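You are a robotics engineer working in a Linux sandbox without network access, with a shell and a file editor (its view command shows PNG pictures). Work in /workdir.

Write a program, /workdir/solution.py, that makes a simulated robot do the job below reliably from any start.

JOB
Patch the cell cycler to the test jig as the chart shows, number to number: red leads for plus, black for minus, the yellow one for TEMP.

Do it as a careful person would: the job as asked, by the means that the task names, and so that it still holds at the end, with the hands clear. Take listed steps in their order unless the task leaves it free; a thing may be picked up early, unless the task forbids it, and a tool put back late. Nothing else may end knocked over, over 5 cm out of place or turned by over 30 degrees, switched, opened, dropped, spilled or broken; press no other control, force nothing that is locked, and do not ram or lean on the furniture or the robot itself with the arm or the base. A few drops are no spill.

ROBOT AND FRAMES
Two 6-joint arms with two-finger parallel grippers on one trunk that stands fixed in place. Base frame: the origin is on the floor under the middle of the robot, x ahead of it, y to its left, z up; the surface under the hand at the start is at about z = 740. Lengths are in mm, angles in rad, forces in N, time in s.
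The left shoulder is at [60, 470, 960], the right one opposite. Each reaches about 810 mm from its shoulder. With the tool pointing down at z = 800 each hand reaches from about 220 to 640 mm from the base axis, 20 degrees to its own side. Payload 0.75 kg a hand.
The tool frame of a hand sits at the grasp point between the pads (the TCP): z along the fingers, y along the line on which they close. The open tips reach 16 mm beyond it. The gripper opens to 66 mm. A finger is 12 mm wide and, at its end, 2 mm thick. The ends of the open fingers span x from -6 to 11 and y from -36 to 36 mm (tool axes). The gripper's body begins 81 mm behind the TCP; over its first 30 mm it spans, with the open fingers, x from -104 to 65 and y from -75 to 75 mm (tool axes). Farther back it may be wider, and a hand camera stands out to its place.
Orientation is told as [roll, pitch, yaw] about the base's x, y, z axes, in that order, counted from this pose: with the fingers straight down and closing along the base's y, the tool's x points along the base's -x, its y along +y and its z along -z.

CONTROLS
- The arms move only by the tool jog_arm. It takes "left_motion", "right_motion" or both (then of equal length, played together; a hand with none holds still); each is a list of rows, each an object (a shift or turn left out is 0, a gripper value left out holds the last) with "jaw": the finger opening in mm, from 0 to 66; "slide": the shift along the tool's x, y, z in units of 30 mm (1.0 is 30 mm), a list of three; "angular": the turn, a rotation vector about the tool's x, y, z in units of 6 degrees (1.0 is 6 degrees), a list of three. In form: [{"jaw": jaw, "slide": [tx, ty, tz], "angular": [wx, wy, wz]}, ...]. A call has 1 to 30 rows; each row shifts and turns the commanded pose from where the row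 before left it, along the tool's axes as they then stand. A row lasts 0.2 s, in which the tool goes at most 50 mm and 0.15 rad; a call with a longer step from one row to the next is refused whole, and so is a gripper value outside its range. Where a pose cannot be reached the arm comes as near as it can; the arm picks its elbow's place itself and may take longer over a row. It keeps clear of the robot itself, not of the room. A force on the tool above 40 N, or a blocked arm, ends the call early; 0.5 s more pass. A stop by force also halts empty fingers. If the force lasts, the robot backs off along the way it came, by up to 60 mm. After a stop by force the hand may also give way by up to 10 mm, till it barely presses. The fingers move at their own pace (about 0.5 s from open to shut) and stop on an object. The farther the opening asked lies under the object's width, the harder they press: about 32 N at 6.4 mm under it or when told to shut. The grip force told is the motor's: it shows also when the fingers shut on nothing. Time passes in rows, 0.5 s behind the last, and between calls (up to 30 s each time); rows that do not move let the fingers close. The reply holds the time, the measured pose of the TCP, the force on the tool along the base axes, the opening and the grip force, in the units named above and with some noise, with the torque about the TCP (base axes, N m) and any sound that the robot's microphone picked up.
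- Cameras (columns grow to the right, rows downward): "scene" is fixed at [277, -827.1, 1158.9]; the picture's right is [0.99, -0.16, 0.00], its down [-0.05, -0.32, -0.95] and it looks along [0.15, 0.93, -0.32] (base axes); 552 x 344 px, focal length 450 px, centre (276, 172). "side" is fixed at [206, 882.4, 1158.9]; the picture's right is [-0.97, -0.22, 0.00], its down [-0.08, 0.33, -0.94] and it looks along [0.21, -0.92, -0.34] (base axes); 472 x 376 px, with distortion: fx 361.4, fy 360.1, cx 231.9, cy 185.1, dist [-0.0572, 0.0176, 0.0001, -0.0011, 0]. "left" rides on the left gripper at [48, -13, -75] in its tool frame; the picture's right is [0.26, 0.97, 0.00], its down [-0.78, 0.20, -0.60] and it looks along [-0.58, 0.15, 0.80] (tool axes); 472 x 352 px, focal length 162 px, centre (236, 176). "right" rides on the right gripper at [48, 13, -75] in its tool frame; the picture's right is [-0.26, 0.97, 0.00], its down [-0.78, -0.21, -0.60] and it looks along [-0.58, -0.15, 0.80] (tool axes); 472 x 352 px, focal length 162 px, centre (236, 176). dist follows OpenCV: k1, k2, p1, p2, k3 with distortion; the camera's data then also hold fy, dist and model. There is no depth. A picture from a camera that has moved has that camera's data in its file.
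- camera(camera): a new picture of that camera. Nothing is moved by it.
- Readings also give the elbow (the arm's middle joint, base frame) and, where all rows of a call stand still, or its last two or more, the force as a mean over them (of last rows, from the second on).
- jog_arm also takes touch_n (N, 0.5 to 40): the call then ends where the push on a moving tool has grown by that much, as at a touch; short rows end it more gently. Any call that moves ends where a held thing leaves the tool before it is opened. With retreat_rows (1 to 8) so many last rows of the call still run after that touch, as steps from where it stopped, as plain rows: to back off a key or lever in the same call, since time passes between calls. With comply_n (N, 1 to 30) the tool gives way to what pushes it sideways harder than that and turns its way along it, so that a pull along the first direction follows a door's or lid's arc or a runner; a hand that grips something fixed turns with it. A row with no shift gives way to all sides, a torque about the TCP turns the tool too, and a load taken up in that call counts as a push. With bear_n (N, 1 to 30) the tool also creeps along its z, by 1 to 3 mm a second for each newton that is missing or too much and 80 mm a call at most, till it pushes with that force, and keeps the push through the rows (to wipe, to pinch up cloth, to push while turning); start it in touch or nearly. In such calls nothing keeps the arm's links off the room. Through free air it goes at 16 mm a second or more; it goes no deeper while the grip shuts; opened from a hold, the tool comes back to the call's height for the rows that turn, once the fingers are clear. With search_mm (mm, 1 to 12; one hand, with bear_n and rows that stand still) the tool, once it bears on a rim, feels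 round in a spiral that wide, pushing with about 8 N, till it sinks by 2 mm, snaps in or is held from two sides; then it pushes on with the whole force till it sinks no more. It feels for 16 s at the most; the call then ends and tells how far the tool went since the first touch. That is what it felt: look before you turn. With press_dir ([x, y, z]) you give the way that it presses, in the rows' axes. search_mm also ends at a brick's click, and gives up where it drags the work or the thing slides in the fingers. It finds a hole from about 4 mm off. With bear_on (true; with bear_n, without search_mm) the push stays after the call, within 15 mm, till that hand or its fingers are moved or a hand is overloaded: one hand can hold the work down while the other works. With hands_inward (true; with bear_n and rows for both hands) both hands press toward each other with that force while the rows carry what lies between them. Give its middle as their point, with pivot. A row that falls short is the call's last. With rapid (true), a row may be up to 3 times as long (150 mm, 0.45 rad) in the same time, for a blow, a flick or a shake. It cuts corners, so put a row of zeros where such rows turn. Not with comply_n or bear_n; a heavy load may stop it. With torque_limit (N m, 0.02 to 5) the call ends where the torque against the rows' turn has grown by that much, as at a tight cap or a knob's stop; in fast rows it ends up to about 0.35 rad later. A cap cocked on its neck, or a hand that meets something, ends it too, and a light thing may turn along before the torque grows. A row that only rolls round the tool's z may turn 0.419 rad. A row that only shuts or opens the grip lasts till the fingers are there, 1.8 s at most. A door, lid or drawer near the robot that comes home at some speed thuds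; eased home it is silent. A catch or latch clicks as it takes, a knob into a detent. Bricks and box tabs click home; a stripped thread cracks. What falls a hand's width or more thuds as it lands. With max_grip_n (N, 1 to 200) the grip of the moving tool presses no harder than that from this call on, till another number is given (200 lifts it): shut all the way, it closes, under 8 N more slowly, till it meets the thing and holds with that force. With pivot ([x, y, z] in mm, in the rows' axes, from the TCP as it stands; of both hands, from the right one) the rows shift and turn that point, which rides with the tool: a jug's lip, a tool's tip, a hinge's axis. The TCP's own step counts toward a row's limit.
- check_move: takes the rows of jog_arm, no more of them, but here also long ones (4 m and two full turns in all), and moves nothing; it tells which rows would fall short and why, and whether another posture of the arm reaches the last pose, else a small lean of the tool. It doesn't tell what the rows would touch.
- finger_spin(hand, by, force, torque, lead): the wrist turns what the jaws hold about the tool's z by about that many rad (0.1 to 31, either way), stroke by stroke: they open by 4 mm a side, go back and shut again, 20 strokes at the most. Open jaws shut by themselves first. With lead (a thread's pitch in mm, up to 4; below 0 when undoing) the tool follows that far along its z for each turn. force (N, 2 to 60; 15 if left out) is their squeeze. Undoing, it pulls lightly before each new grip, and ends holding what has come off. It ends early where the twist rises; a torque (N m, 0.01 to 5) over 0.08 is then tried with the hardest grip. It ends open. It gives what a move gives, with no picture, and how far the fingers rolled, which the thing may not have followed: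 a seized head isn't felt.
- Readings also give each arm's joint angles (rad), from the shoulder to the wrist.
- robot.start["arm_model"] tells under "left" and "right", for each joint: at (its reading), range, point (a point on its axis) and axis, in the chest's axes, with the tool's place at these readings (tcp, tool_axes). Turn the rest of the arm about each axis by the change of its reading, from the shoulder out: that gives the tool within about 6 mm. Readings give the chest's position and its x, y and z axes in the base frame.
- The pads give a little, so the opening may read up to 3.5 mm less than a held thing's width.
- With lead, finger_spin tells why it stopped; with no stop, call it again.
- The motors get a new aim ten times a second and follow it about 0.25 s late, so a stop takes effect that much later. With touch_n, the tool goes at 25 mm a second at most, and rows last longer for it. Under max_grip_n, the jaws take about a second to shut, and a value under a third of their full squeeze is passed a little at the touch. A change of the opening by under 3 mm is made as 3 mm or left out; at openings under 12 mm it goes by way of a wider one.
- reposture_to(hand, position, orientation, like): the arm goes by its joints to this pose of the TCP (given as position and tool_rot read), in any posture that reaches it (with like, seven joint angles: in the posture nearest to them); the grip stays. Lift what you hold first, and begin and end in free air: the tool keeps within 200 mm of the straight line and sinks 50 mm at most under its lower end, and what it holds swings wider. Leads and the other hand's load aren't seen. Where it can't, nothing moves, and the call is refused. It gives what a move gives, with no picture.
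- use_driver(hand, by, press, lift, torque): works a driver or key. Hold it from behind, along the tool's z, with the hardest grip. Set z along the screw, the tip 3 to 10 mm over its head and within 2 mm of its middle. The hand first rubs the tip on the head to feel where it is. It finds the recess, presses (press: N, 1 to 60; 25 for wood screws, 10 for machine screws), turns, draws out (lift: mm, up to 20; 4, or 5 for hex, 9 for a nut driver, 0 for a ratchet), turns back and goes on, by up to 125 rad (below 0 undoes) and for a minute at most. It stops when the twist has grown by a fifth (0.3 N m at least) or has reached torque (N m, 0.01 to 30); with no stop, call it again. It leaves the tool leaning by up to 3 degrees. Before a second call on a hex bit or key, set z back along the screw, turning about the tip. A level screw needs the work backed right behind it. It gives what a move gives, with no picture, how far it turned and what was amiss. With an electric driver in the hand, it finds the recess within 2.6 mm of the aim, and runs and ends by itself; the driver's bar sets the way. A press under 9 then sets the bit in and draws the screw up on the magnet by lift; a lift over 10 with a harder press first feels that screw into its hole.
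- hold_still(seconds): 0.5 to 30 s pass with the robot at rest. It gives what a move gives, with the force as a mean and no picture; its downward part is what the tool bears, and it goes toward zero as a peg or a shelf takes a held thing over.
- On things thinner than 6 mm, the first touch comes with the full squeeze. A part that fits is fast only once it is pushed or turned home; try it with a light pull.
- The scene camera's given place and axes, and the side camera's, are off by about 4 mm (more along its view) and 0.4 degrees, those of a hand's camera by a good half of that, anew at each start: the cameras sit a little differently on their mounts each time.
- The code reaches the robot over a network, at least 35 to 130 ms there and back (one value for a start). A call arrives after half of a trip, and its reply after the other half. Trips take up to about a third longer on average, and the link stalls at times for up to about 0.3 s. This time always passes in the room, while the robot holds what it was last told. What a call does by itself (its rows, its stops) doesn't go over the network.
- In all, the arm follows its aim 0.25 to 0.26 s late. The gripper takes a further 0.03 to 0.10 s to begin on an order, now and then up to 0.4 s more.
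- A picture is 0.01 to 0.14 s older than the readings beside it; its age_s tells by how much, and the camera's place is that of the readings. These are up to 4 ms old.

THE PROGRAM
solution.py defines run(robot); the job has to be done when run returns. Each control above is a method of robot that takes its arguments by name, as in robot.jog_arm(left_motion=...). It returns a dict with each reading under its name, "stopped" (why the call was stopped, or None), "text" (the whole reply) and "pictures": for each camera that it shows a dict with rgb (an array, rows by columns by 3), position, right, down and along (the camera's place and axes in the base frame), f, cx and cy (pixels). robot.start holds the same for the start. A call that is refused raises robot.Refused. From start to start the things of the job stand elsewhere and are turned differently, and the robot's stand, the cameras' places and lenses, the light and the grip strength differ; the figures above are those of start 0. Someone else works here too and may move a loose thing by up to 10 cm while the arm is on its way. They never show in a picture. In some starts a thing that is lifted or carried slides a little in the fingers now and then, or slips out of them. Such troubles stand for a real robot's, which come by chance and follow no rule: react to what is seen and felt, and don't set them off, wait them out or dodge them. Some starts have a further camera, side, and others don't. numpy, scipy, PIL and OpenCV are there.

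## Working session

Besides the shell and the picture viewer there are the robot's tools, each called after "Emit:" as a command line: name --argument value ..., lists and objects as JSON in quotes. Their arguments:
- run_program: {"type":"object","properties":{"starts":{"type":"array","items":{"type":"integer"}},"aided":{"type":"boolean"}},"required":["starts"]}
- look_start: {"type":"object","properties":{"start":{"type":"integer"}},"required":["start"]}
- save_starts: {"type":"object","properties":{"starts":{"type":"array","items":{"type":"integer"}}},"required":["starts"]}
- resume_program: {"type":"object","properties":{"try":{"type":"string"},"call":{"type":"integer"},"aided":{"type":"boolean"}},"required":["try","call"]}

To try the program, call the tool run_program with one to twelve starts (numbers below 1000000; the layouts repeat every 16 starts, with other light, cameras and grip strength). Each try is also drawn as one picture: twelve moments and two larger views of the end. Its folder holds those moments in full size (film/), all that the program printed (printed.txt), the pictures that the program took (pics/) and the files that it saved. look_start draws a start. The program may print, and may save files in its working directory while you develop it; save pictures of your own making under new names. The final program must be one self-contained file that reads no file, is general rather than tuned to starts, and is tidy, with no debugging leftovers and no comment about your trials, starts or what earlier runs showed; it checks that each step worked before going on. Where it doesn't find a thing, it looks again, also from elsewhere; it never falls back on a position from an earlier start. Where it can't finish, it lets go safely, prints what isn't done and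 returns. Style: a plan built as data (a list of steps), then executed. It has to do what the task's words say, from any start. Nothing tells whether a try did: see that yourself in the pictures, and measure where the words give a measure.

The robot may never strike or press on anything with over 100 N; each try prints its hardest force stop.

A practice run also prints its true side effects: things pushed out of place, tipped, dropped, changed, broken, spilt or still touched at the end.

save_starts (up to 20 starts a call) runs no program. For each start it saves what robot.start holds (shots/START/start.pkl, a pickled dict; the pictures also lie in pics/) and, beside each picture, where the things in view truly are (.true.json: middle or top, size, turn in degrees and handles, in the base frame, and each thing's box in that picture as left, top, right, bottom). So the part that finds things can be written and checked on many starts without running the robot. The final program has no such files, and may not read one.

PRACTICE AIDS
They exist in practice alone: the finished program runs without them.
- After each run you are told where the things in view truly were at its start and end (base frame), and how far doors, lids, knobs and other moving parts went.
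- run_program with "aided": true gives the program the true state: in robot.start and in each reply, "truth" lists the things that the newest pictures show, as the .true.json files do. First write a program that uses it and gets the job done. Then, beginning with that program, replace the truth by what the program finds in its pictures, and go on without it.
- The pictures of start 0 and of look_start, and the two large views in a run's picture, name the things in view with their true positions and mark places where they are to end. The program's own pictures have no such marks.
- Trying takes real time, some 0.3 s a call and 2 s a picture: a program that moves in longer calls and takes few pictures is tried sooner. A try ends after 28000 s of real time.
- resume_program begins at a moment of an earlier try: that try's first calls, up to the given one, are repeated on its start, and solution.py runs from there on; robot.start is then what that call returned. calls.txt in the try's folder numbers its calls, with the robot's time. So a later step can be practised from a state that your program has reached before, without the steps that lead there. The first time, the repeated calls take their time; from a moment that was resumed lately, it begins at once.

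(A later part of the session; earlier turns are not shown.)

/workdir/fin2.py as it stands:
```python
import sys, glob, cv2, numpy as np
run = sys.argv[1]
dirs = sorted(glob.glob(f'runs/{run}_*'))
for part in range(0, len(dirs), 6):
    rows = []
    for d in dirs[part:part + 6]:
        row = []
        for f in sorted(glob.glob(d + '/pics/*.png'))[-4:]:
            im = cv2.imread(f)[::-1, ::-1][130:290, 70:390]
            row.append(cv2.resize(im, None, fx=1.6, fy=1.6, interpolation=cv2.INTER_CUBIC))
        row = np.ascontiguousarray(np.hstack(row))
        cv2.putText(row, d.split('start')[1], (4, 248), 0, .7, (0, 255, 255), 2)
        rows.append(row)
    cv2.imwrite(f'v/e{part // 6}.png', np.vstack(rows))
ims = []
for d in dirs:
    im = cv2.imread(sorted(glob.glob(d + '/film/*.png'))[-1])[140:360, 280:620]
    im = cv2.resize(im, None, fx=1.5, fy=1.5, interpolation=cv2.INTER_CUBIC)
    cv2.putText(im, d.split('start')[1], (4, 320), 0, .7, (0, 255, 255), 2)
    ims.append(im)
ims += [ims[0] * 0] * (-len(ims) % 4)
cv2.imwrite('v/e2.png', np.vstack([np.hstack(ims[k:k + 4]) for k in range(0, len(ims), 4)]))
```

View /workdir/v/e0.png

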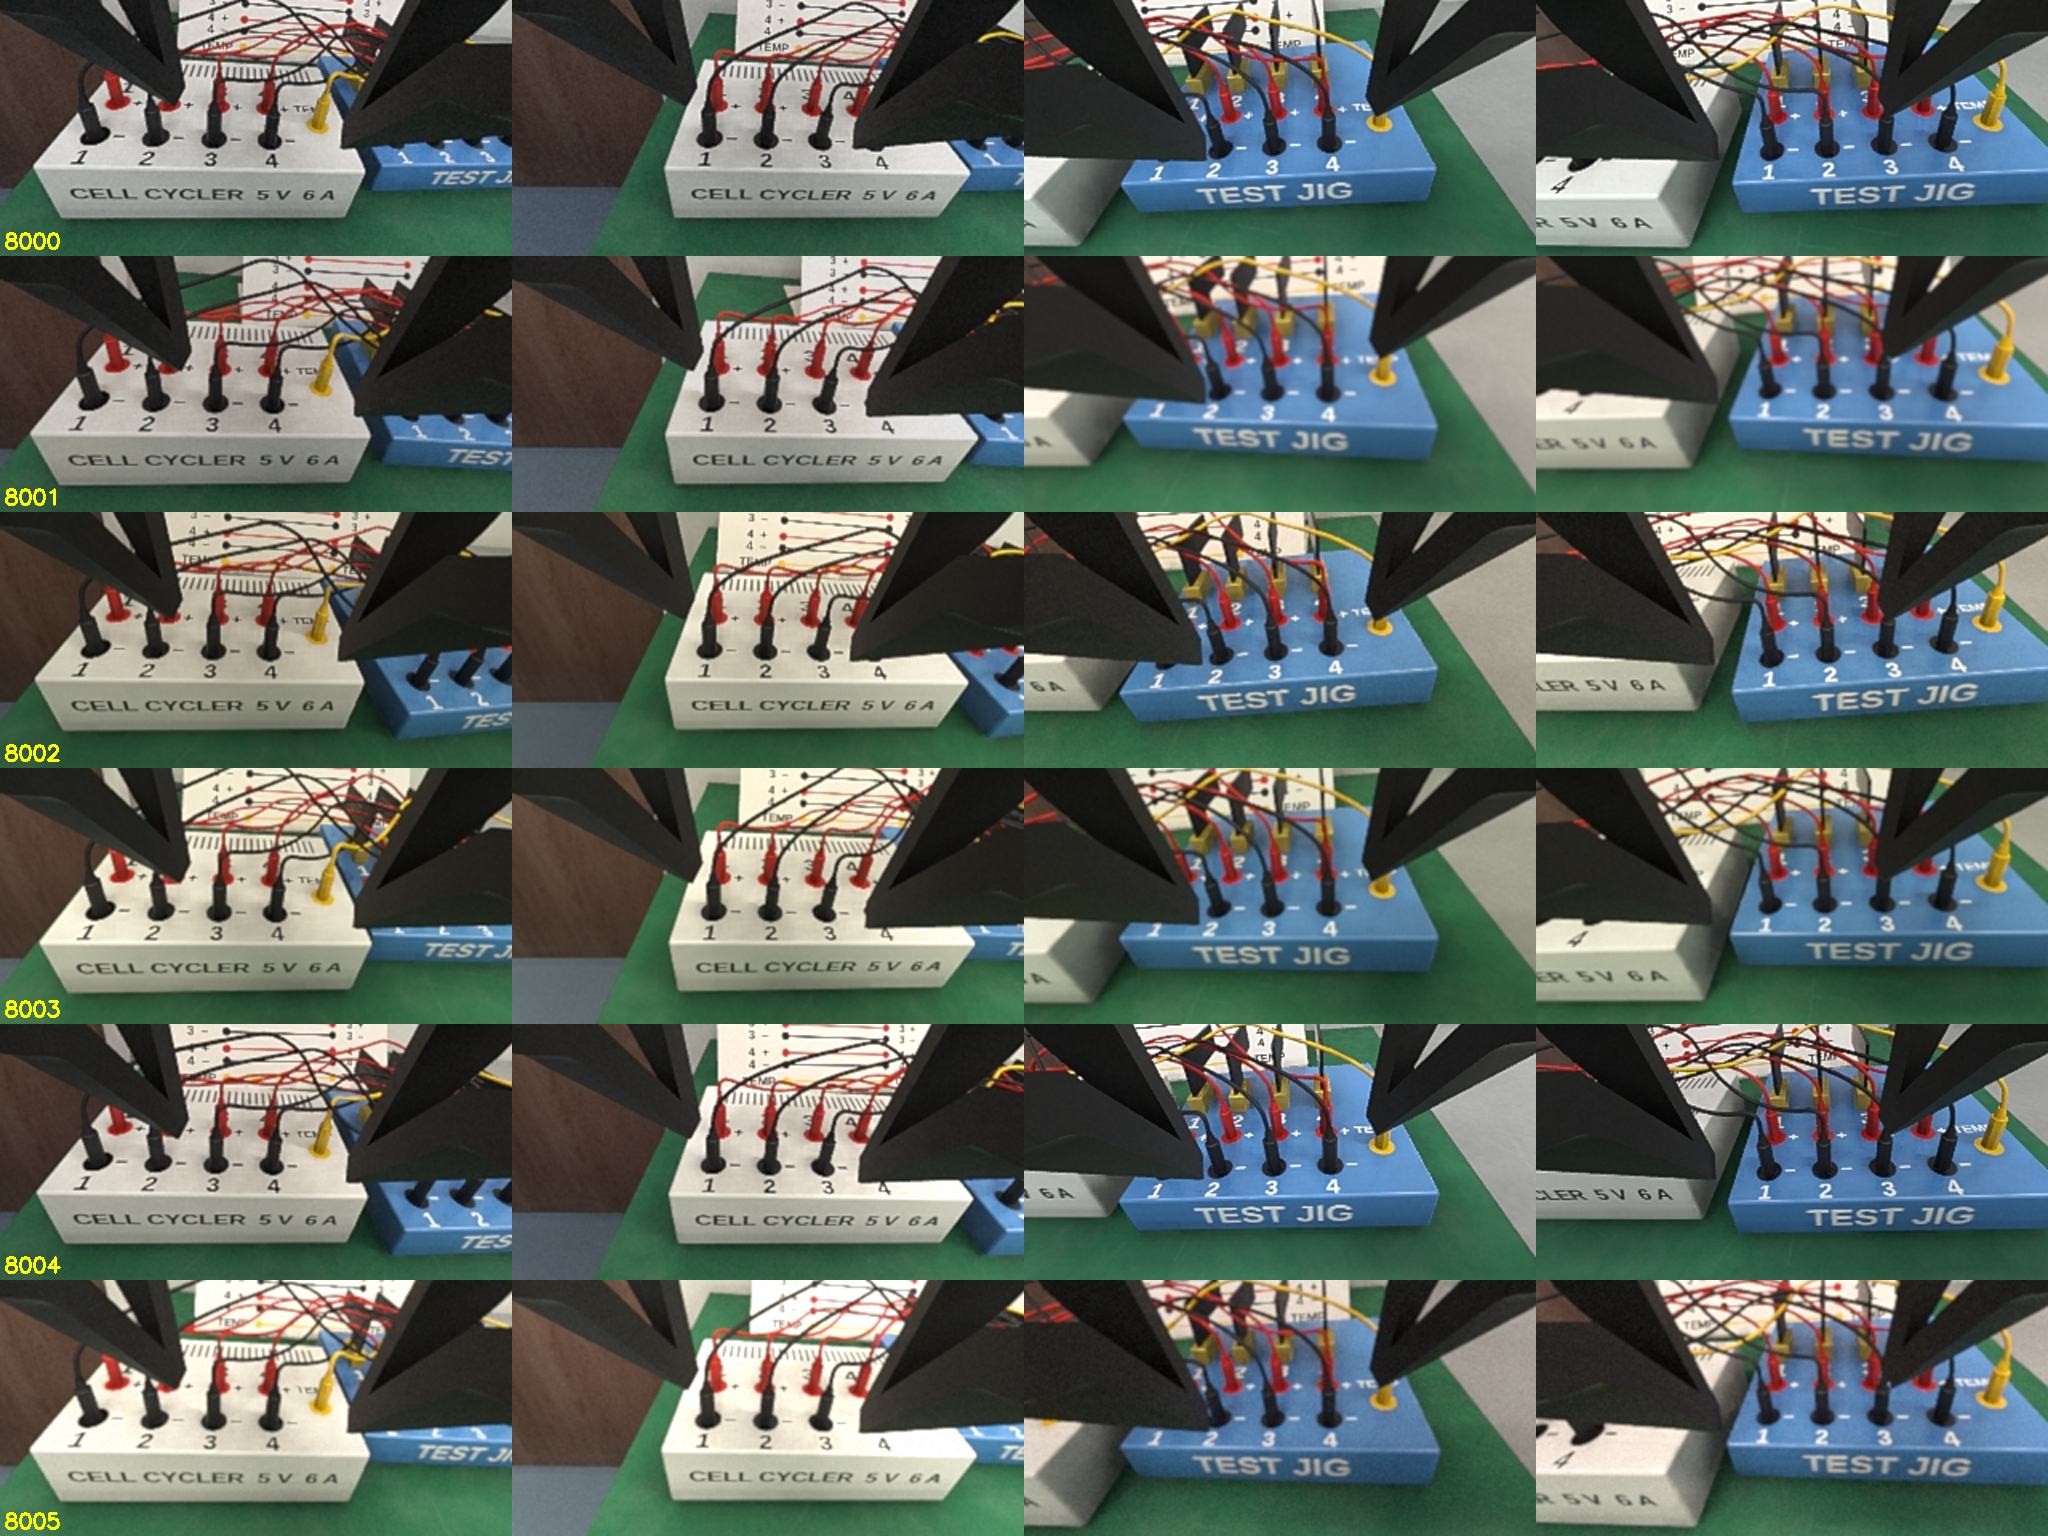

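View /workdir/v/e1.png

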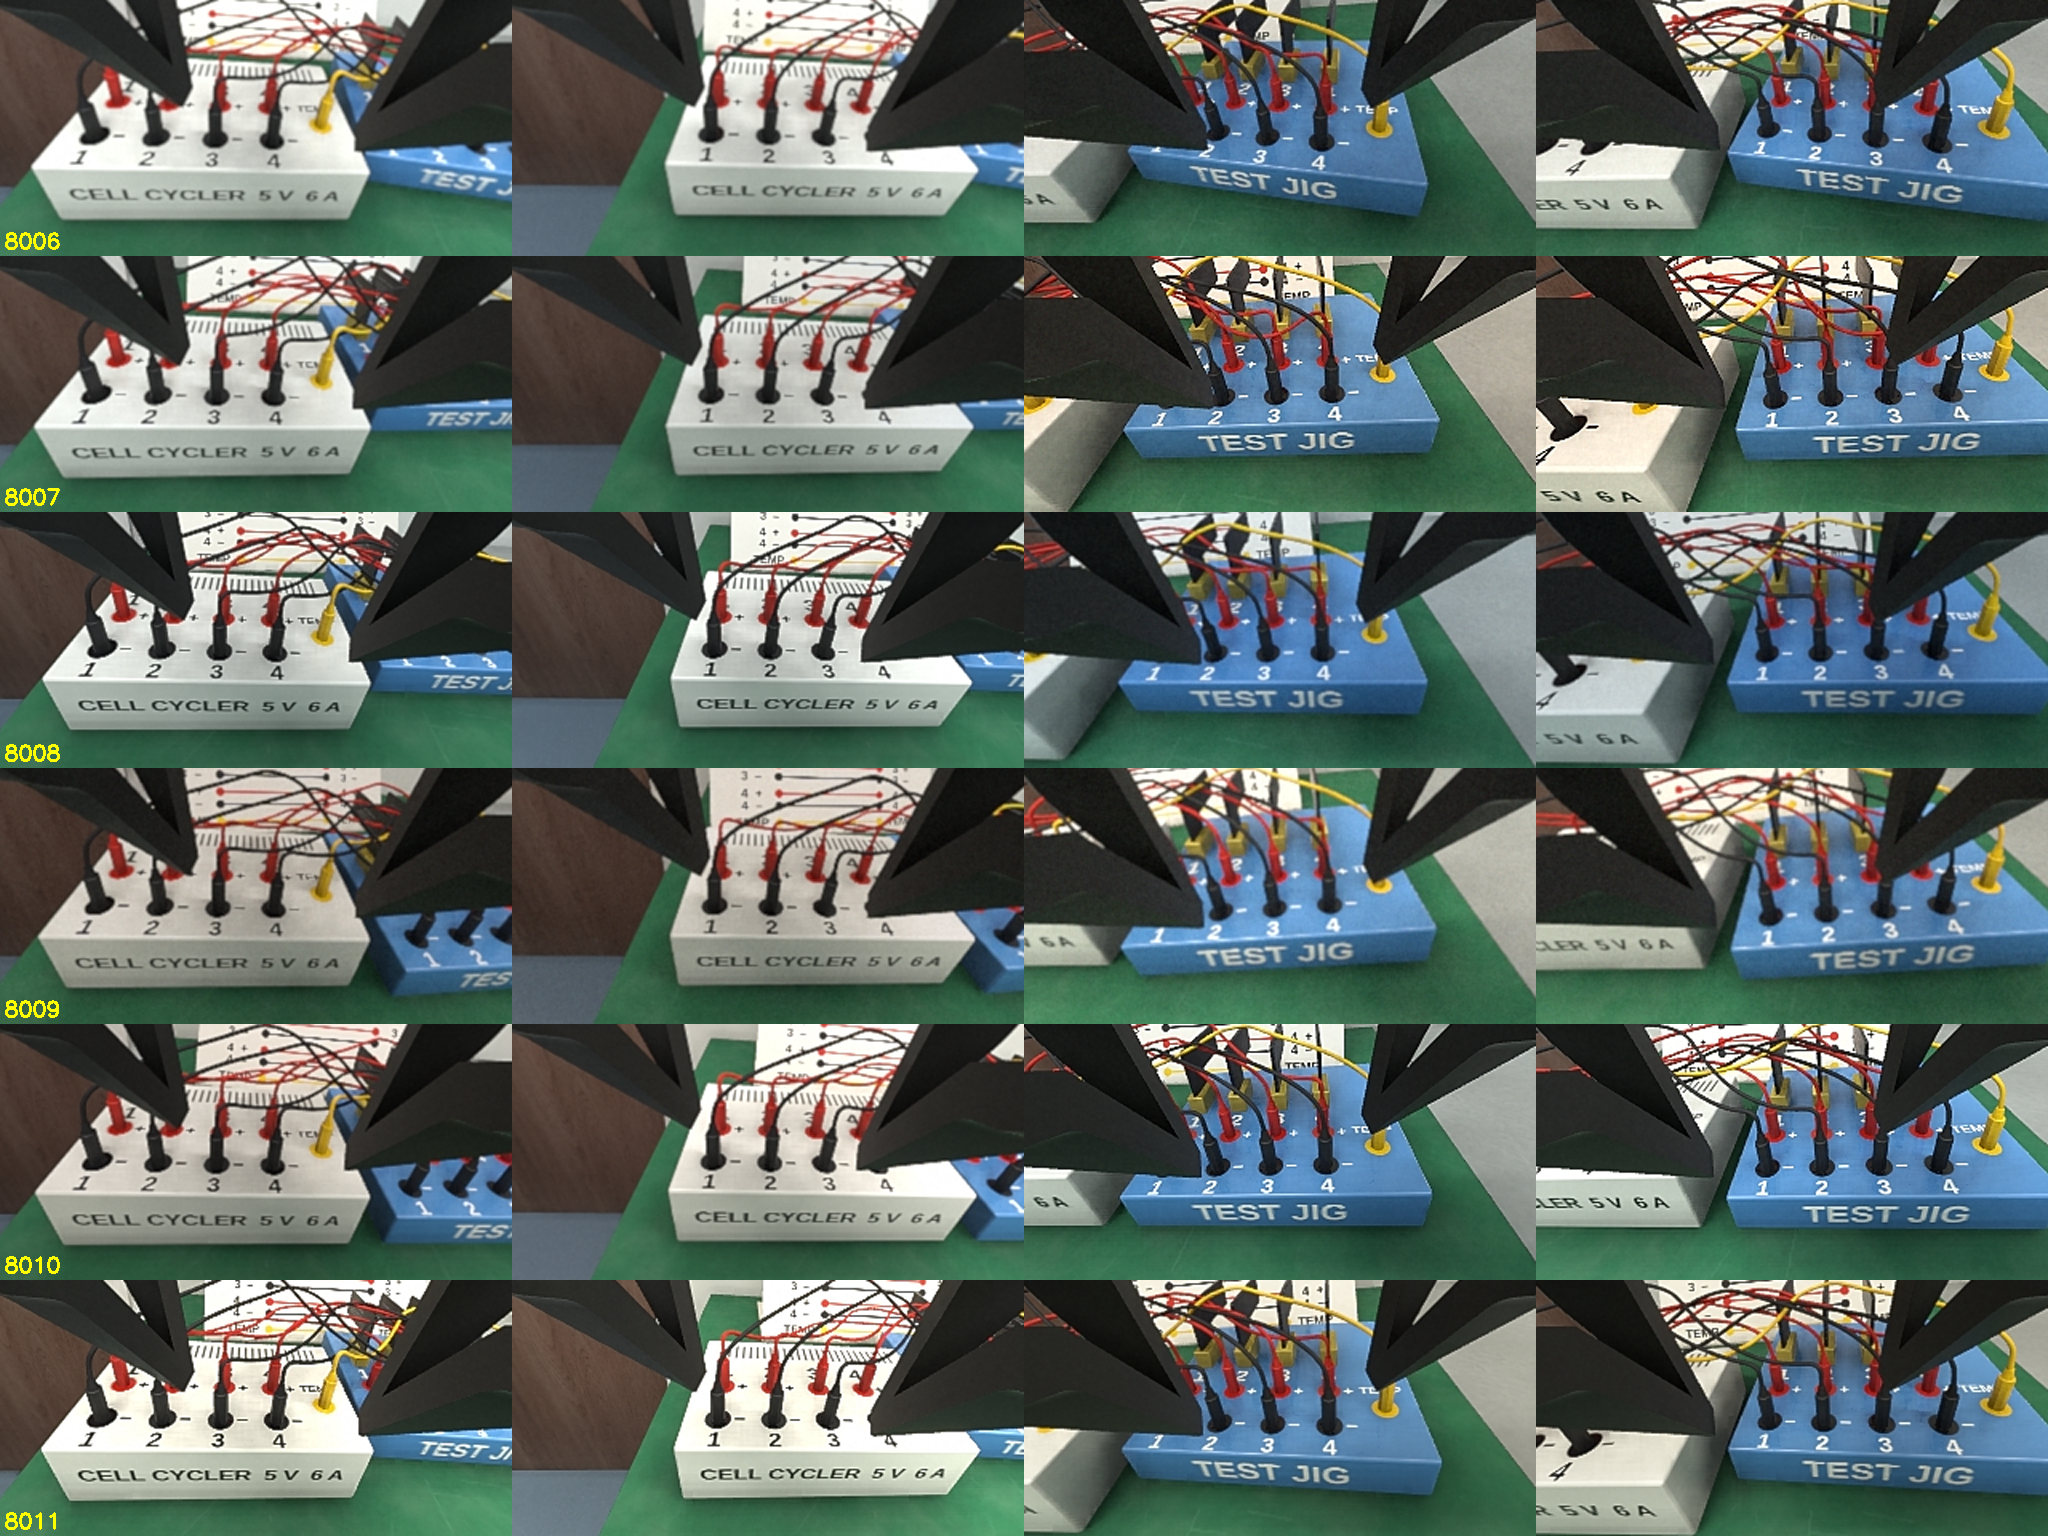

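View /workdir/v/e2.png

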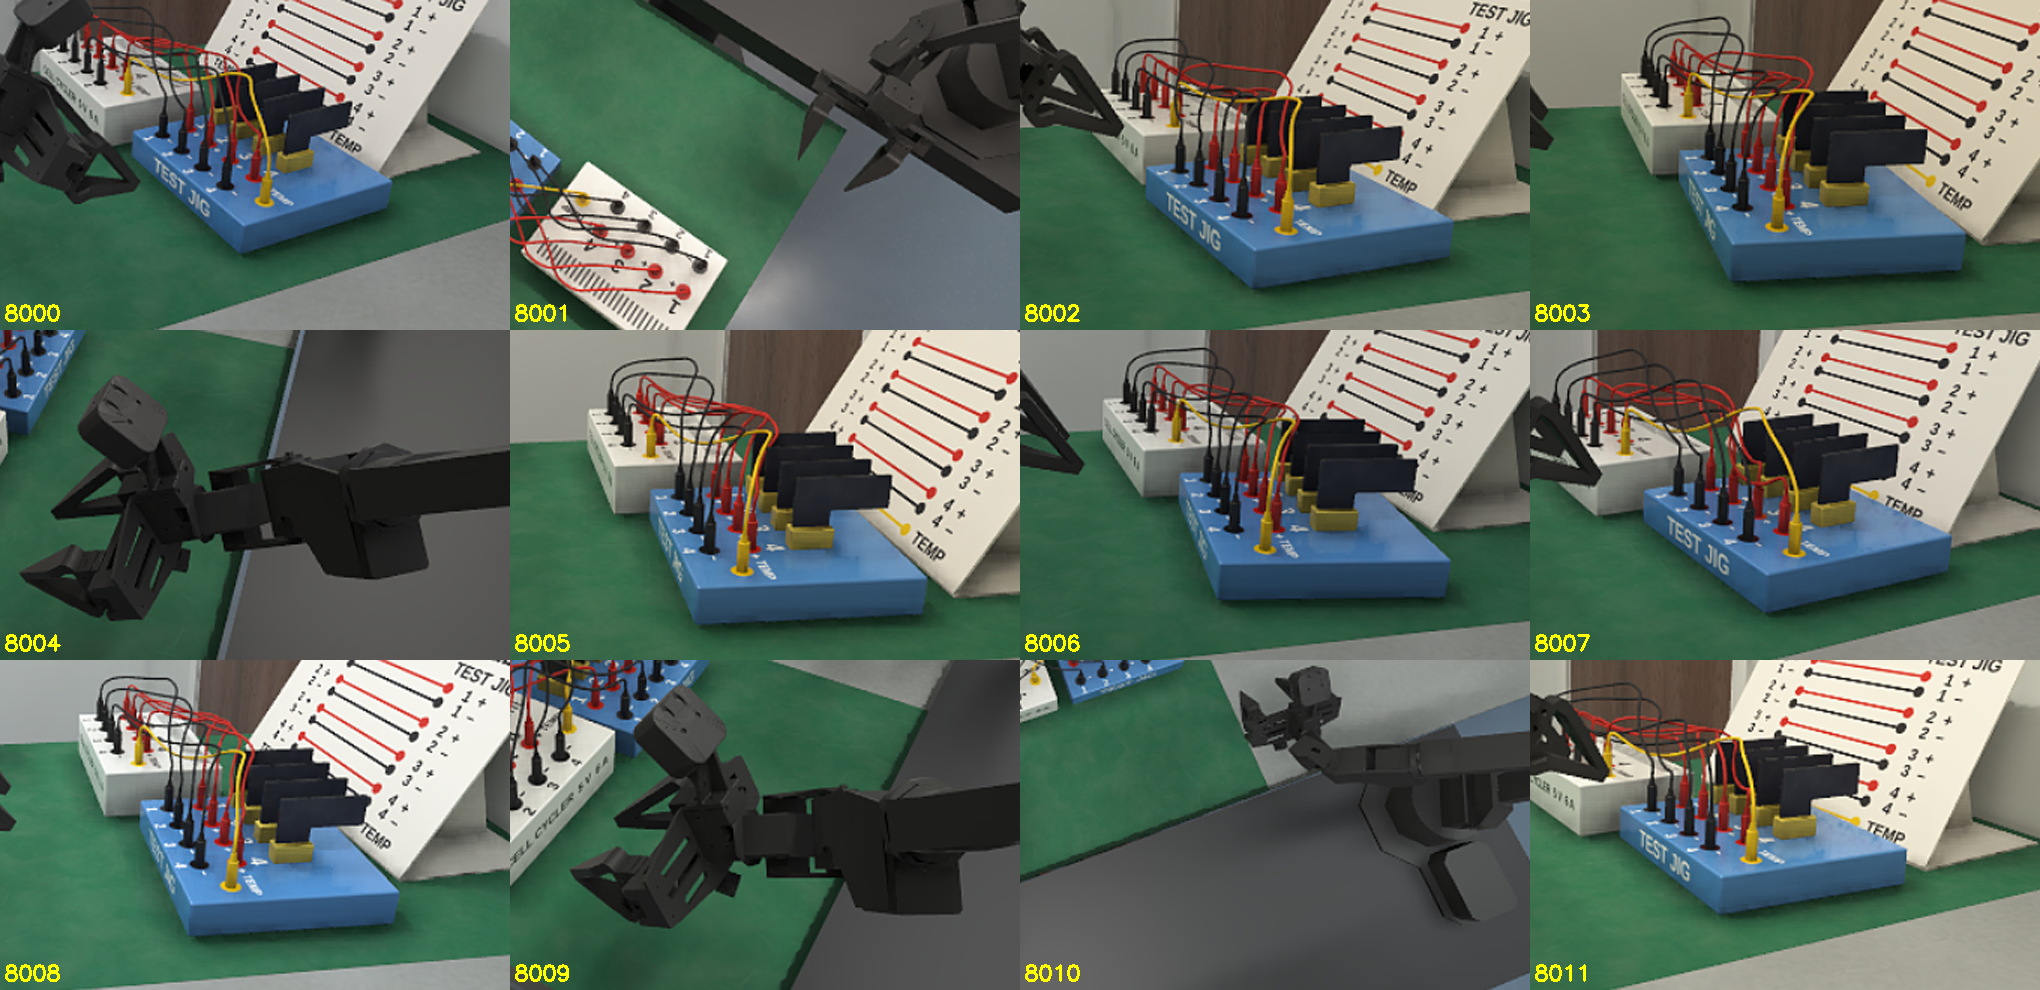

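```bash
cd /workdir && md5sum solution.py old/solution_046_clean.py
```

```text
07d85c56afbdab1c2f1aabef4771aa23  solution.py
07d85c56afbdab1c2f1aabef4771aa23  old/solution_046_clean.py
```

Emit:
run_program --starts '[8012,8013,8014,8015,640001,640002,640004,640005,640007,640008,640013,640015]'

```text
start 8012: the program ran to its end; ended at 1106 s after 759 calls; force stops 0; side effects: none; picture: runs/047_start8012/film.png
truly, at the start (base frame, mm): red lead middle [304.0, 309.0, 742.0]; red plug middle [418.0, 326.0, 746.0], turned 90.0 degrees; red plug middle [418.0, 293.0, 746.0], turned 90.0 degrees; black lead middle [308.0, 254.0, 742.0]; black plug middle [422.0, 263.0, 746.0], turned 87.0 degrees; black plug middle [420.0, 230.0, 746.0], turned 87.0 degrees; red lead middle [318.0, 178.0, 742.0]; red plug middle [431.0, 197.0, 746.0], turned 91.0 degrees; red plug middle [432.0, 164.0, 746.0], turned 91.0 degrees; black lead middle [314.0, 113.0, 742.0]; black plug middle [428.0, 131.0, 746.0], turned 91.0 degrees; black plug middle [428.0, 98.0, 746.0], turned 91.0 degrees; yellow lead middle [301.0, 59.0, 742.0]; yellow plug middle [415.0, 66.0, 746.0], turned 85.0 degrees; yellow plug middle [412.0, 33.0, 746.0], turned 85.0 degrees; red lead middle [295.0, -34.0, 742.0]
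truly, at the end (base frame, mm): red lead middle [588.0, 49.0, 852.0]; red plug middle [545.0, -84.0, 794.0], turned -49.0 degrees; red plug middle [552.0, 185.0, 819.0], turned -88.0 degrees; black lead middle [545.0, 47.0, 855.0]; black plug middle [503.0, -85.0, 794.0], turned -49.0 degrees; black plug middle [510.0, 185.0, 819.0], turned -91.0 degrees; red lead middle [589.0, 95.0, 847.0]; red plug middle [543.0, -38.0, 794.0], turned -47.0 degrees; red plug middle [552.0, 231.0, 819.0], turned -89.0 degrees; black lead middle [546.0, 1.0, 856.0]; black plug middle [505.0, -131.0, 794.0], turned -48.0 degrees; black plug middle [510.0, 139.0, 819.0], turned -97.0 degrees; yellow lead middle [567.0, -45.0, 858.0]; yellow plug middle [526.0, -176.0, 794.0], turned -49.0 degrees; yellow plug middle [530.0, 93.0, 819.0], turned -99.0 degrees; red lead middle [587.0, 142.0, 841.0]
1-: the pin did not find the hole in the cycler
All nine leads are plugged in.

start 8013: the program ran to its end; ended at 1025 s after 682 calls; force stops 0; side effects: none; picture: runs/047_start8013/film.png
truly, at the start (base frame, mm): red lead middle [280.0, 319.0, 742.0]; red plug middle [394.0, 334.0, 746.0], turned 89.0 degrees; red plug middle [393.0, 301.0, 746.0], turned 89.0 degrees; black lead middle [313.0, 246.0, 742.0]; black plug middle [426.0, 261.0, 746.0], turned 89.0 degrees; black plug middle [426.0, 228.0, 746.0], turned 89.0 degrees; red lead middle [280.0, 167.0, 742.0]; red plug middle [391.0, 196.0, 746.0], turned 97.0 degrees; red plug middle [394.0, 163.0, 746.0], turned 97.0 degrees; black lead middle [301.0, 117.0, 742.0]; black plug middle [416.0, 128.0, 746.0], turned 87.0 degrees; black plug middle [414.0, 95.0, 746.0], turned 87.0 degrees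; yellow lead middle [291.0, 56.0, 742.0]; yellow plug middle [405.0, 63.0, 746.0], turned 85.0 degrees; yellow plug middle [403.0, 30.0, 746.0], turned 85.0 degrees; red lead middle [279.0, -24.0, 742.0]
truly, at the end (base frame, mm): red lead middle [605.0, 54.0, 852.0]; red plug middle [576.0, -80.0, 794.0], turned -44.0 degrees; red plug middle [552.0, 185.0, 819.0], turned -91.0 degrees; black lead middle [560.0, 52.0, 854.0]; black plug middle [534.0, -83.0, 794.0], turned -46.0 degrees; black plug middle [510.0, 185.0, 819.0], turned -103.0 degrees; red lead middle [604.0, 102.0, 846.0]; red plug middle [573.0, -35.0, 794.0], turned -43.0 degrees; red plug middle [552.0, 231.0, 819.0], turned -87.0 degrees; black lead middle [562.0, 6.0, 855.0]; black plug middle [537.0, -129.0, 794.0], turned -46.0 degrees; black plug middle [510.0, 139.0, 819.0], turned -97.0 degrees; yellow lead middle [582.0, -39.0, 857.0]; yellow plug middle [560.0, -174.0, 794.0], turned -52.0 degrees; yellow plug middle [530.0, 93.0, 819.0], turned -111.0 degrees; red lead middle [601.0, 148.0, 838.0]
All nine leads are plugged in.

start 8014: the program ran to its end; ended at 1134 s after 691 calls; force stops 0; side effects: none; picture: runs/047_start8014/film.png
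truly, at the start (base frame, mm): red lead middle [296.0, 323.0, 742.0]; red plug middle [410.0, 334.0, 746.0], turned 88.0 degrees; red plug middle [408.0, 301.0, 746.0], turned 88.0 degrees; black lead middle [294.0, 262.0, 742.0]; black plug middle [408.0, 270.0, 746.0], turned 86.0 degrees; black plug middle [406.0, 237.0, 746.0], turned 86.0 degrees; red lead middle [323.0, 183.0, 742.0]; red plug middle [437.0, 197.0, 746.0], turned 89.0 degrees; red plug middle [436.0, 164.0, 746.0], turned 89.0 degrees; black lead middle [286.0, 126.0, 742.0]; black plug middle [400.0, 132.0, 746.0], turned 85.0 degrees; black plug middle [397.0, 99.0, 746.0], turned 85.0 degrees; yellow lead middle [279.0, 41.0, 742.0]; yellow plug middle [390.0, 68.0, 746.0], turned 95.0 degrees; yellow plug middle [394.0, 35.0, 746.0], turned 95.0 degrees; red lead middle [302.0, -12.0, 742.0]
truly, at the end (base frame, mm): red lead middle [593.0, 46.0, 853.0]; red plug middle [563.0, -93.0, 794.0], turned -54.0 degrees; red plug middle [552.0, 185.0, 819.0], turned -92.0 degrees; black lead middle [550.0, 45.0, 854.0]; black plug middle [521.0, -95.0, 794.0], turned -47.0 degrees; black plug middle [510.0, 185.0, 819.0], turned -96.0 degrees; red lead middle [594.0, 93.0, 849.0]; red plug middle [561.0, -47.0, 794.0], turned -47.0 degrees; red plug middle [552.0, 231.0, 819.0], turned -88.0 degrees; black lead middle [548.0, -2.0, 856.0]; black plug middle [523.0, -141.0, 794.0], turned -47.0 degrees; black plug middle [510.0, 139.0, 819.0], turned -101.0 degrees; yellow lead middle [571.0, -47.0, 858.0]; yellow plug middle [546.0, -186.0, 794.0], turned -50.0 degrees; yellow plug middle [530.0, 93.0, 819.0], turned -109.0 degrees; red lead middle [592.0, 140.0, 839.0]
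All nine leads are plugged in.

start 8015: the program ran to its end; ended at 1025 s after 640 calls; force stops 0; side effects: none; picture: runs/047_start8015/film.png
truly, at the start (base frame, mm): red lead middle [312.0, 329.0, 742.0]; red plug middle [427.0, 330.0, 746.0], turned 82.0 degrees; red plug middle [423.0, 297.0, 746.0], turned 82.0 degrees; black lead middle [285.0, 247.0, 742.0]; black plug middle [399.0, 259.0, 746.0], turned 88.0 degrees; black plug middle [397.0, 226.0, 746.0], turned 88.0 degrees; red lead middle [312.0, 182.0, 742.0]; red plug middle [425.0, 198.0, 746.0], turned 90.0 degrees; red plug middle [425.0, 166.0, 746.0], turned 90.0 degrees; black lead middle [313.0, 115.0, 742.0]; black plug middle [426.0, 133.0, 746.0], turned 91.0 degrees; black plug middle [427.0, 100.0, 746.0], turned 91.0 degrees; yellow lead middle [278.0, 46.0, 742.0]; yellow plug middle [391.0, 62.0, 746.0], turned 90.0 degrees; yellow plug middle [391.0, 29.0, 746.0], turned 90.0 degrees; red lead middle [313.0, -2.0, 743.0]
truly, at the end (base frame, mm): red lead middle [596.0, 46.0, 854.0]; red plug middle [570.0, -94.0, 794.0], turned -51.0 degrees; red plug middle [552.0, 185.0, 819.0], turned -92.0 degrees; black lead middle [551.0, 45.0, 857.0]; black plug middle [528.0, -94.0, 794.0], turned -47.0 degrees; black plug middle [510.0, 185.0, 819.0], turned -104.0 degrees; red lead middle [597.0, 93.0, 850.0]; red plug middle [569.0, -48.0, 794.0], turned -50.0 degrees; red plug middle [552.0, 231.0, 819.0], turned -89.0 degrees; black lead middle [550.0, -2.0, 857.0]; black plug middle [528.0, -140.0, 794.0], turned -45.0 degrees; black plug middle [510.0, 139.0, 819.0], turned -99.0 degrees; yellow lead middle [573.0, -47.0, 858.0]; yellow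 plug middle [549.0, -186.0, 794.0], turned -52.0 degrees; yellow plug middle [530.0, 93.0, 819.0], turned -102.0 degrees; red lead middle [595.0, 142.0, 836.0]
All nine leads are plugged in.

start 640001: the program ran to its end; ended at 1075 s after 696 calls; force stops 0; side effects: none; picture: runs/047_start640001/film.png
truly, at the start (base frame, mm): red lead middle [312.0, 314.0, 742.0]; red plug middle [425.0, 330.0, 746.0], turned 90.0 degrees; red plug middle [425.0, 298.0, 746.0], turned 90.0 degrees; black lead middle [321.0, 259.0, 742.0]; black plug middle [436.0, 264.0, 746.0], turned 84.0 degrees; black plug middle [432.0, 231.0, 746.0], turned 84.0 degrees; red lead middle [273.0, 190.0, 742.0]; red plug middle [387.0, 198.0, 746.0], turned 86.0 degrees; red plug middle [385.0, 165.0, 746.0], turned 86.0 degrees; black lead middle [320.0, 120.0, 742.0]; black plug middle [434.0, 130.0, 746.0], turned 86.0 degrees; black plug middle [432.0, 97.0, 746.0], turned 86.0 degrees; yellow lead middle [291.0, 42.0, 742.0]; yellow plug middle [404.0, 61.0, 746.0], turned 91.0 degrees; yellow plug middle [405.0, 28.0, 746.0], turned 91.0 degrees; red lead middle [299.0, -20.0, 742.0]
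truly, at the end (base frame, mm): red lead middle [594.0, 46.0, 853.0]; red plug middle [562.0, -93.0, 794.0], turned -49.0 degrees; red plug middle [552.0, 185.0, 819.0], turned -90.0 degrees; black lead middle [550.0, 47.0, 853.0]; black plug middle [520.0, -91.0, 794.0], turned -30.0 degrees; black plug middle [510.0, 185.0, 819.0], turned -108.0 degrees; red lead middle [596.0, 94.0, 848.0]; red plug middle [565.0, -47.0, 794.0], turned -45.0 degrees; red plug middle [552.0, 231.0, 819.0], turned -89.0 degrees; black lead middle [550.0, 0.0, 855.0]; black plug middle [518.0, -136.0, 794.0], turned -49.0 degrees; black plug middle [510.0, 139.0, 819.0], turned -112.0 degrees; yellow lead middle [568.0, -47.0, 856.0]; yellow plug middle [535.0, -183.0, 794.0], turned -41.0 degrees; yellow plug middle [530.0, 93.0, 819.0], turned -113.0 degrees; red lead middle [597.0, 141.0, 844.0]
All nine leads are plugged in.

start 640002: the program ran to its end; ended at 970 s after 590 calls; force stops 0; side effects: none; picture: runs/047_start640002/film.png
truly, at the start (base frame, mm): red lead middle [318.0, 293.0, 742.0]; red plug middle [427.0, 329.0, 746.0], turned 100.0 degrees; red plug middle [433.0, 296.0, 746.0], turned 100.0 degrees; black lead middle [321.0, 242.0, 742.0]; black plug middle [434.0, 260.0, 746.0], turned 91.0 degrees; black plug middle [435.0, 227.0, 746.0], turned 91.0 degrees; red lead middle [297.0, 183.0, 742.0]; red plug middle [411.0, 197.0, 746.0], turned 89.0 degrees; red plug middle [410.0, 164.0, 746.0], turned 89.0 degrees; black lead middle [307.0, 108.0, 742.0]; black plug middle [419.0, 131.0, 746.0], turned 93.0 degrees; black plug middle [421.0, 98.0, 746.0], turned 93.0 degrees; yellow lead middle [290.0, 37.0, 742.0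]; yellow plug middle [401.0, 65.0, 746.0], turned 96.0 degrees; yellow plug middle [404.0, 32.0, 746.0], turned 96.0 degrees; red lead middle [312.0, -16.0, 742.0]
truly, at the end (base frame, mm): red lead middle [588.0, 46.0, 852.0]; red plug middle [550.0, -90.0, 794.0], turned -49.0 degrees; red plug middle [552.0, 185.0, 819.0], turned -91.0 degrees; black lead middle [544.0, 45.0, 852.0]; black plug middle [508.0, -93.0, 794.0], turned -47.0 degrees; black plug middle [510.0, 185.0, 819.0], turned -93.0 degrees; red lead middle [588.0, 93.0, 846.0]; red plug middle [547.0, -44.0, 794.0], turned -42.0 degrees; red plug middle [552.0, 231.0, 819.0], turned -86.0 degrees; black lead middle [546.0, -1.0, 855.0]; black plug middle [512.0, -139.0, 794.0], turned -46.0 degrees; black plug middle [510.0, 139.0, 819.0], turned -97.0 degrees; yellow lead middle [569.0, -47.0, 858.0]; yellow plug middle [535.0, -183.0, 794.0], turned -46.0 degrees; yellow plug middle [530.0, 93.0, 819.0], turned -100.0 degrees; red lead middle [584.0, 140.0, 838.0]
All nine leads are plugged in.

start 640004: the program ran to its end; ended at 1018 s after 628 calls; force stops 0; side effects: none; picture: runs/047_start640004/film.png
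truly, at the start (base frame, mm): red lead middle [324.0, 311.0, 742.0]; red plug middle [437.0, 331.0, 746.0], turned 92.0 degrees; red plug middle [438.0, 298.0, 746.0], turned 92.0 degrees; black lead middle [312.0, 248.0, 742.0]; black plug middle [425.0, 265.0, 746.0], turned 90.0 degrees; black plug middle [425.0, 232.0, 746.0], turned 90.0 degrees; red lead middle [277.0, 181.0, 742.0]; red plug middle [390.0, 202.0, 746.0], turned 92.0 degrees; red plug middle [391.0, 169.0, 746.0], turned 92.0 degrees; black lead middle [277.0, 122.0, 742.0]; black plug middle [390.0, 139.0, 746.0], turned 91.0 degrees; black plug middle [390.0, 106.0, 746.0], turned 91.0 degrees; yellow lead middle [313.0, 58.0, 742.0]; yellow plug middle [426.0, 76.0, 746.0], turned 90.0 degrees; yellow plug middle [426.0, 43.0, 746.0], turned 90.0 degrees; red lead middle [312.0, -16.0, 742.0]
truly, at the end (base frame, mm): red lead middle [586.0, 47.0, 852.0]; red plug middle [543.0, -86.0, 794.0], turned -46.0 degrees; red plug middle [552.0, 185.0, 819.0], turned -91.0 degrees; black lead middle [541.0, 47.0, 853.0]; black plug middle [500.0, -87.0, 794.0], turned -48.0 degrees; black plug middle [510.0, 185.0, 819.0], turned -91.0 degrees; red lead middle [587.0, 94.0, 846.0]; red plug middle [541.0, -40.0, 794.0], turned -43.0 degrees; red plug middle [552.0, 231.0, 819.0], turned -88.0 degrees; black lead middle [543.0, 0.0, 855.0]; black plug middle [502.0, -133.0, 794.0], turned -48.0 degrees; black plug middle [510.0, 139.0, 819.0], turned -97.0 degrees; yellow lead middle [564.0, -46.0, 858.0]; yellow plug middle [523.0, -179.0, 794.0], turned -48.0 degrees; yellow plug middle [530.0, 93.0, 819.0], turned -100.0 degrees; red lead middle [586.0, 141.0, 842.0]
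All nine leads are plugged in.

start 640005: the program ran to its end; ended at 980 s after 614 calls; force stops 0; side effects: none; picture: runs/047_start640005/film.png
truly, at the start (base frame, mm): red lead middle [303.0, 323.0, 742.0]; red plug middle [417.0, 330.0, 746.0], turned 85.0 degrees; red plug middle [414.0, 297.0, 746.0], turned 85.0 degrees; black lead middle [312.0, 248.0, 742.0]; black plug middle [425.0, 264.0, 746.0], turned 90.0 degrees; black plug middle [425.0, 232.0, 746.0], turned 90.0 degrees; red lead middle [315.0, 179.0, 742.0]; red plug middle [428.0, 196.0, 746.0], turned 91.0 degrees; red plug middle [428.0, 164.0, 746.0], turned 91.0 degrees; black lead middle [314.0, 111.0, 742.0]; black plug middle [426.0, 132.0, 746.0], turned 92.0 degrees; black plug middle [428.0, 99.0, 746.0], turned 92.0 degrees; yellow lead middle [312.0, 50.0, 742.0]; yellow plug middle [425.0, 66.0, 746.0], turned 90.0 degrees; yellow plug middle [425.0, 34.0, 746.0], turned 90.0 degrees; red lead middle [311.0, -9.0, 742.0]
truly, at the end (base frame, mm): red lead middle [612.0, 59.0, 852.0]; red plug middle [589.0, -74.0, 794.0], turned -50.0 degrees; red plug middle [552.0, 185.0, 819.0], turned -92.0 degrees; black lead middle [568.0, 58.0, 855.0]; black plug middle [547.0, -73.0, 794.0], turned -46.0 degrees; black plug middle [510.0, 185.0, 819.0], turned -94.0 degrees; red lead middle [614.0, 107.0, 846.0]; red plug middle [590.0, -28.0, 794.0], turned -37.0 degrees; red plug middle [552.0, 231.0, 819.0], turned -101.0 degrees; black lead middle [569.0, 12.0, 855.0]; black plug middle [546.0, -119.0, 794.0], turned -46.0 degrees; black plug middle [510.0, 139.0, 819.0], turned -96.0 degrees; yellow lead middle [585.0, -33.0, 855.0]; yellow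 plug middle [565.0, -166.0, 794.0], turned -38.0 degrees; yellow plug middle [530.0, 93.0, 819.0], turned -111.0 degrees; red lead middle [613.0, 153.0, 842.0]
All nine leads are plugged in.

start 640007: the program ran to its end; ended at 1019 s after 652 calls; force stops 0; side effects: none; picture: runs/047_start640007/film.png
truly, at the start (base frame, mm): red lead middle [291.0, 320.0, 742.0]; red plug middle [406.0, 328.0, 746.0], turned 85.0 degrees; red plug middle [403.0, 295.0, 746.0], turned 85.0 degrees; black lead middle [312.0, 248.0, 742.0]; black plug middle [425.0, 264.0, 746.0], turned 90.0 degrees; black plug middle [425.0, 232.0, 746.0], turned 90.0 degrees; red lead middle [307.0, 183.0, 742.0]; red plug middle [420.0, 200.0, 746.0], turned 90.0 degrees; red plug middle [420.0, 167.0, 746.0], turned 90.0 degrees; black lead middle [308.0, 114.0, 743.0]; black plug middle [418.0, 136.0, 746.0], turned 89.0 degrees; black plug middle [424.0, 102.0, 746.0], turned 93.0 degrees; yellow lead middle [261.0, 95.0, 743.0]; yellow plug middle [370.0, 59.0, 746.0], turned 68.0 degrees; yellow plug middle [356.0, 31.0, 746.0], turned 64.0 degrees; red lead middle [350.0, -20.0, 742.0]
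truly, at the end (base frame, mm): red lead middle [612.0, 100.0, 851.0]; red plug middle [597.0, -41.0, 794.0], turned -39.0 degrees; red plug middle [552.0, 231.0, 819.0], turned -100.0 degrees; black lead middle [566.0, 51.0, 860.0]; black plug middle [556.0, -87.0, 794.0], turned -50.0 degrees; black plug middle [510.0, 185.0, 819.0], turned -92.0 degrees; red lead middle [612.0, 146.0, 848.0]; red plug middle [596.0, 5.0, 794.0], turned -47.0 degrees; red plug middle [552.0, 277.0, 819.0], turned -83.0 degrees; black lead middle [560.0, 3.0, 855.0]; black plug middle [510.0, 139.0, 819.0], turned 88.0 degrees; black plug middle [557.0, -133.0, 794.0], turned 111.0 degrees; yellow lead middle [587.0, -39.0, 855.0]; yellow plug middle [577.0, -179.0, 794.0], turned -39.0 degrees; yellow plug middle [530.0, 93.0, 819.0], turned -113.0 degrees; red lead middle [609.0, 54.0, 851.0]
All nine leads are plugged in.

start 640008: the program ran to its end; ended at 1070 s after 679 calls; force stops 0; side effects: none; picture: runs/047_start640008/film.png
truly, at the start (base frame, mm): red lead middle [301.0, 338.0, 742.0]; red plug middle [415.0, 331.0, 746.0], turned 78.0 degrees; red plug middle [408.0, 298.0, 746.0], turned 78.0 degrees; black lead middle [312.0, 248.0, 742.0]; black plug middle [425.0, 265.0, 746.0], turned 90.0 degrees; black plug middle [425.0, 232.0, 746.0], turned 90.0 degrees; red lead middle [276.0, 200.0, 742.0]; red plug middle [391.0, 200.0, 746.0], turned 81.0 degrees; red plug middle [386.0, 167.0, 746.0], turned 81.0 degrees; black lead middle [296.0, 106.0, 742.0]; black plug middle [408.0, 130.0, 746.0], turned 94.0 degrees; black plug middle [411.0, 97.0, 746.0], turned 94.0 degrees; yellow lead middle [297.0, 54.0, 742.0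]; yellow plug middle [411.0, 67.0, 746.0], turned 88.0 degrees; yellow plug middle [410.0, 34.0, 746.0], turned 88.0 degrees; red lead middle [272.0, -27.0, 742.0]
truly, at the end (base frame, mm): red lead middle [609.0, 99.0, 849.0]; red plug middle [590.0, -43.0, 794.0], turned -45.0 degrees; red plug middle [552.0, 231.0, 819.0], turned -85.0 degrees; black lead middle [564.0, 51.0, 852.0]; black plug middle [547.0, -89.0, 794.0], turned -41.0 degrees; black plug middle [510.0, 185.0, 819.0], turned -108.0 degrees; red lead middle [609.0, 145.0, 848.0]; red plug middle [591.0, 3.0, 794.0], turned -46.0 degrees; red plug middle [552.0, 277.0, 819.0], turned -80.0 degrees; black lead middle [563.0, 5.0, 852.0]; black plug middle [547.0, -135.0, 794.0], turned -36.0 degrees; black plug middle [510.0, 139.0, 819.0], turned -112.0 degrees; yellow lead middle [582.0, -40.0, 853.0]; yellow plug middle [566.0, -181.0, 794.0], turned -36.0 degrees; yellow plug middle [530.0, 93.0, 819.0], turned -115.0 degrees; red lead middle [608.0, 6.0, 853.0]
1+: another lead lies against the plug
All nine leads are plugged in.

start 640013: the program ran to its end; ended at 1043 s after 661 calls; force stops 0; side effects: none; picture: runs/047_start640013/film.png
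truly, at the start (base frame, mm): red lead middle [280.0, 319.0, 742.0]; red plug middle [394.0, 333.0, 746.0], turned 89.0 degrees; red plug middle [393.0, 300.0, 746.0], turned 89.0 degrees; black lead middle [313.0, 246.0, 742.0]; black plug middle [426.0, 261.0, 746.0], turned 89.0 degrees; black plug middle [426.0, 228.0, 746.0], turned 89.0 degrees; red lead middle [280.0, 167.0, 742.0]; red plug middle [391.0, 196.0, 746.0], turned 97.0 degrees; red plug middle [394.0, 163.0, 746.0], turned 97.0 degrees; black lead middle [301.0, 117.0, 742.0]; black plug middle [416.0, 128.0, 746.0], turned 87.0 degrees; black plug middle [414.0, 95.0, 746.0], turned 87.0 degrees; yellow lead middle [291.0, 56.0, 742.0]; yellow plug middle [405.0, 63.0, 746.0], turned 85.0 degrees; yellow plug middle [403.0, 30.0, 746.0], turned 85.0 degrees; red lead middle [279.0, -24.0, 742.0]
truly, at the end (base frame, mm): red lead middle [604.0, 54.0, 852.0]; red plug middle [576.0, -81.0, 794.0], turned -50.0 degrees; red plug middle [552.0, 185.0, 819.0], turned -92.0 degrees; black lead middle [560.0, 52.0, 854.0]; black plug middle [534.0, -84.0, 794.0], turned -45.0 degrees; black plug middle [510.0, 185.0, 819.0], turned -94.0 degrees; red lead middle [604.0, 101.0, 846.0]; red plug middle [573.0, -35.0, 794.0], turned -43.0 degrees; red plug middle [552.0, 231.0, 819.0], turned -88.0 degrees; black lead middle [562.0, 6.0, 855.0]; black plug middle [537.0, -129.0, 794.0], turned -47.0 degrees; black plug middle [510.0, 139.0, 819.0], turned -96.0 degrees; yellow lead middle [583.0, -39.0, 858.0]; yellow plug middle [560.0, -174.0, 794.0], turned -51.0 degrees; yellow plug middle [530.0, 93.0, 819.0], turned -97.0 degrees; red lead middle [601.0, 148.0, 840.0]
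1-: a plug slipped from the fingers
All nine leads are plugged in.

start 640015: the program ran to its end; ended at 974 s after 618 calls; force stops 0; side effects: none; picture: runs/047_start640015/film.png
truly, at the start (base frame, mm): red lead middle [312.0, 329.0, 742.0]; red plug middle [427.0, 330.0, 746.0], turned 82.0 degrees; red plug middle [423.0, 297.0, 746.0], turned 82.0 degrees; black lead middle [285.0, 247.0, 742.0]; black plug middle [399.0, 259.0, 746.0], turned 88.0 degrees; black plug middle [397.0, 226.0, 746.0], turned 88.0 degrees; red lead middle [311.0, 182.0, 742.0]; red plug middle [425.0, 199.0, 746.0], turned 90.0 degrees; red plug middle [425.0, 166.0, 746.0], turned 90.0 degrees; black lead middle [313.0, 115.0, 742.0]; black plug middle [426.0, 133.0, 746.0], turned 91.0 degrees; black plug middle [427.0, 100.0, 746.0], turned 91.0 degrees; yellow lead middle [278.0, 46.0, 742.0]; yellow plug middle [391.0, 62.0, 746.0], turned 90.0 degrees; yellow plug middle [391.0, 29.0, 746.0], turned 90.0 degrees; red lead middle [313.0, -2.0, 743.0]
truly, at the end (base frame, mm): red lead middle [596.0, 47.0, 852.0]; red plug middle [570.0, -93.0, 794.0], turned -49.0 degrees; red plug middle [552.0, 185.0, 819.0], turned -92.0 degrees; black lead middle [553.0, 46.0, 854.0]; black plug middle [528.0, -94.0, 794.0], turned -48.0 degrees; black plug middle [510.0, 185.0, 819.0], turned -92.0 degrees; red lead middle [597.0, 94.0, 847.0]; red plug middle [569.0, -47.0, 794.0], turned -44.0 degrees; red plug middle [552.0, 231.0, 819.0], turned -90.0 degrees; black lead middle [554.0, 1.0, 852.0]; black plug middle [528.0, -140.0, 794.0], turned -45.0 degrees; black plug middle [510.0, 139.0, 819.0], turned -95.0 degrees; yellow lead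 middle [574.0, -46.0, 857.0]; yellow plug middle [549.0, -186.0, 794.0], turned -52.0 degrees; yellow plug middle [530.0, 93.0, 819.0], turned -97.0 degrees; red lead middle [596.0, 142.0, 839.0]
All nine leads are plugged in.
```

```bash
cd /workdir && python fin2.py 047 && for d in runs/047_*; do echo "$d: $(cat $d/printed.txt | tr '\n' '|')"; done
```

```text
runs/047_start640001: All nine leads are plugged in.|
runs/047_start640002: All nine leads are plugged in.|
runs/047_start640004: All nine leads are plugged in.|
runs/047_start640005: All nine leads are plugged in.|
runs/047_start640007: All nine leads are plugged in.|
runs/047_start640008: 1+: another lead lies against the plug|All nine leads are plugged in.|
runs/047_start640013: 1-: a plug slipped from the fingers|All nine leads are plugged in.|
runs/047_start640015: All nine leads are plugged in.|
runs/047_start8012: 1-: the pin did not find the hole in the cycler|All nine leads are plugged in.|
runs/047_start8013: All nine leads are plugged in.|
runs/047_start8014: All nine leads are plugged in.|
runs/047_start8015: All nine leads are plugged in.|
```

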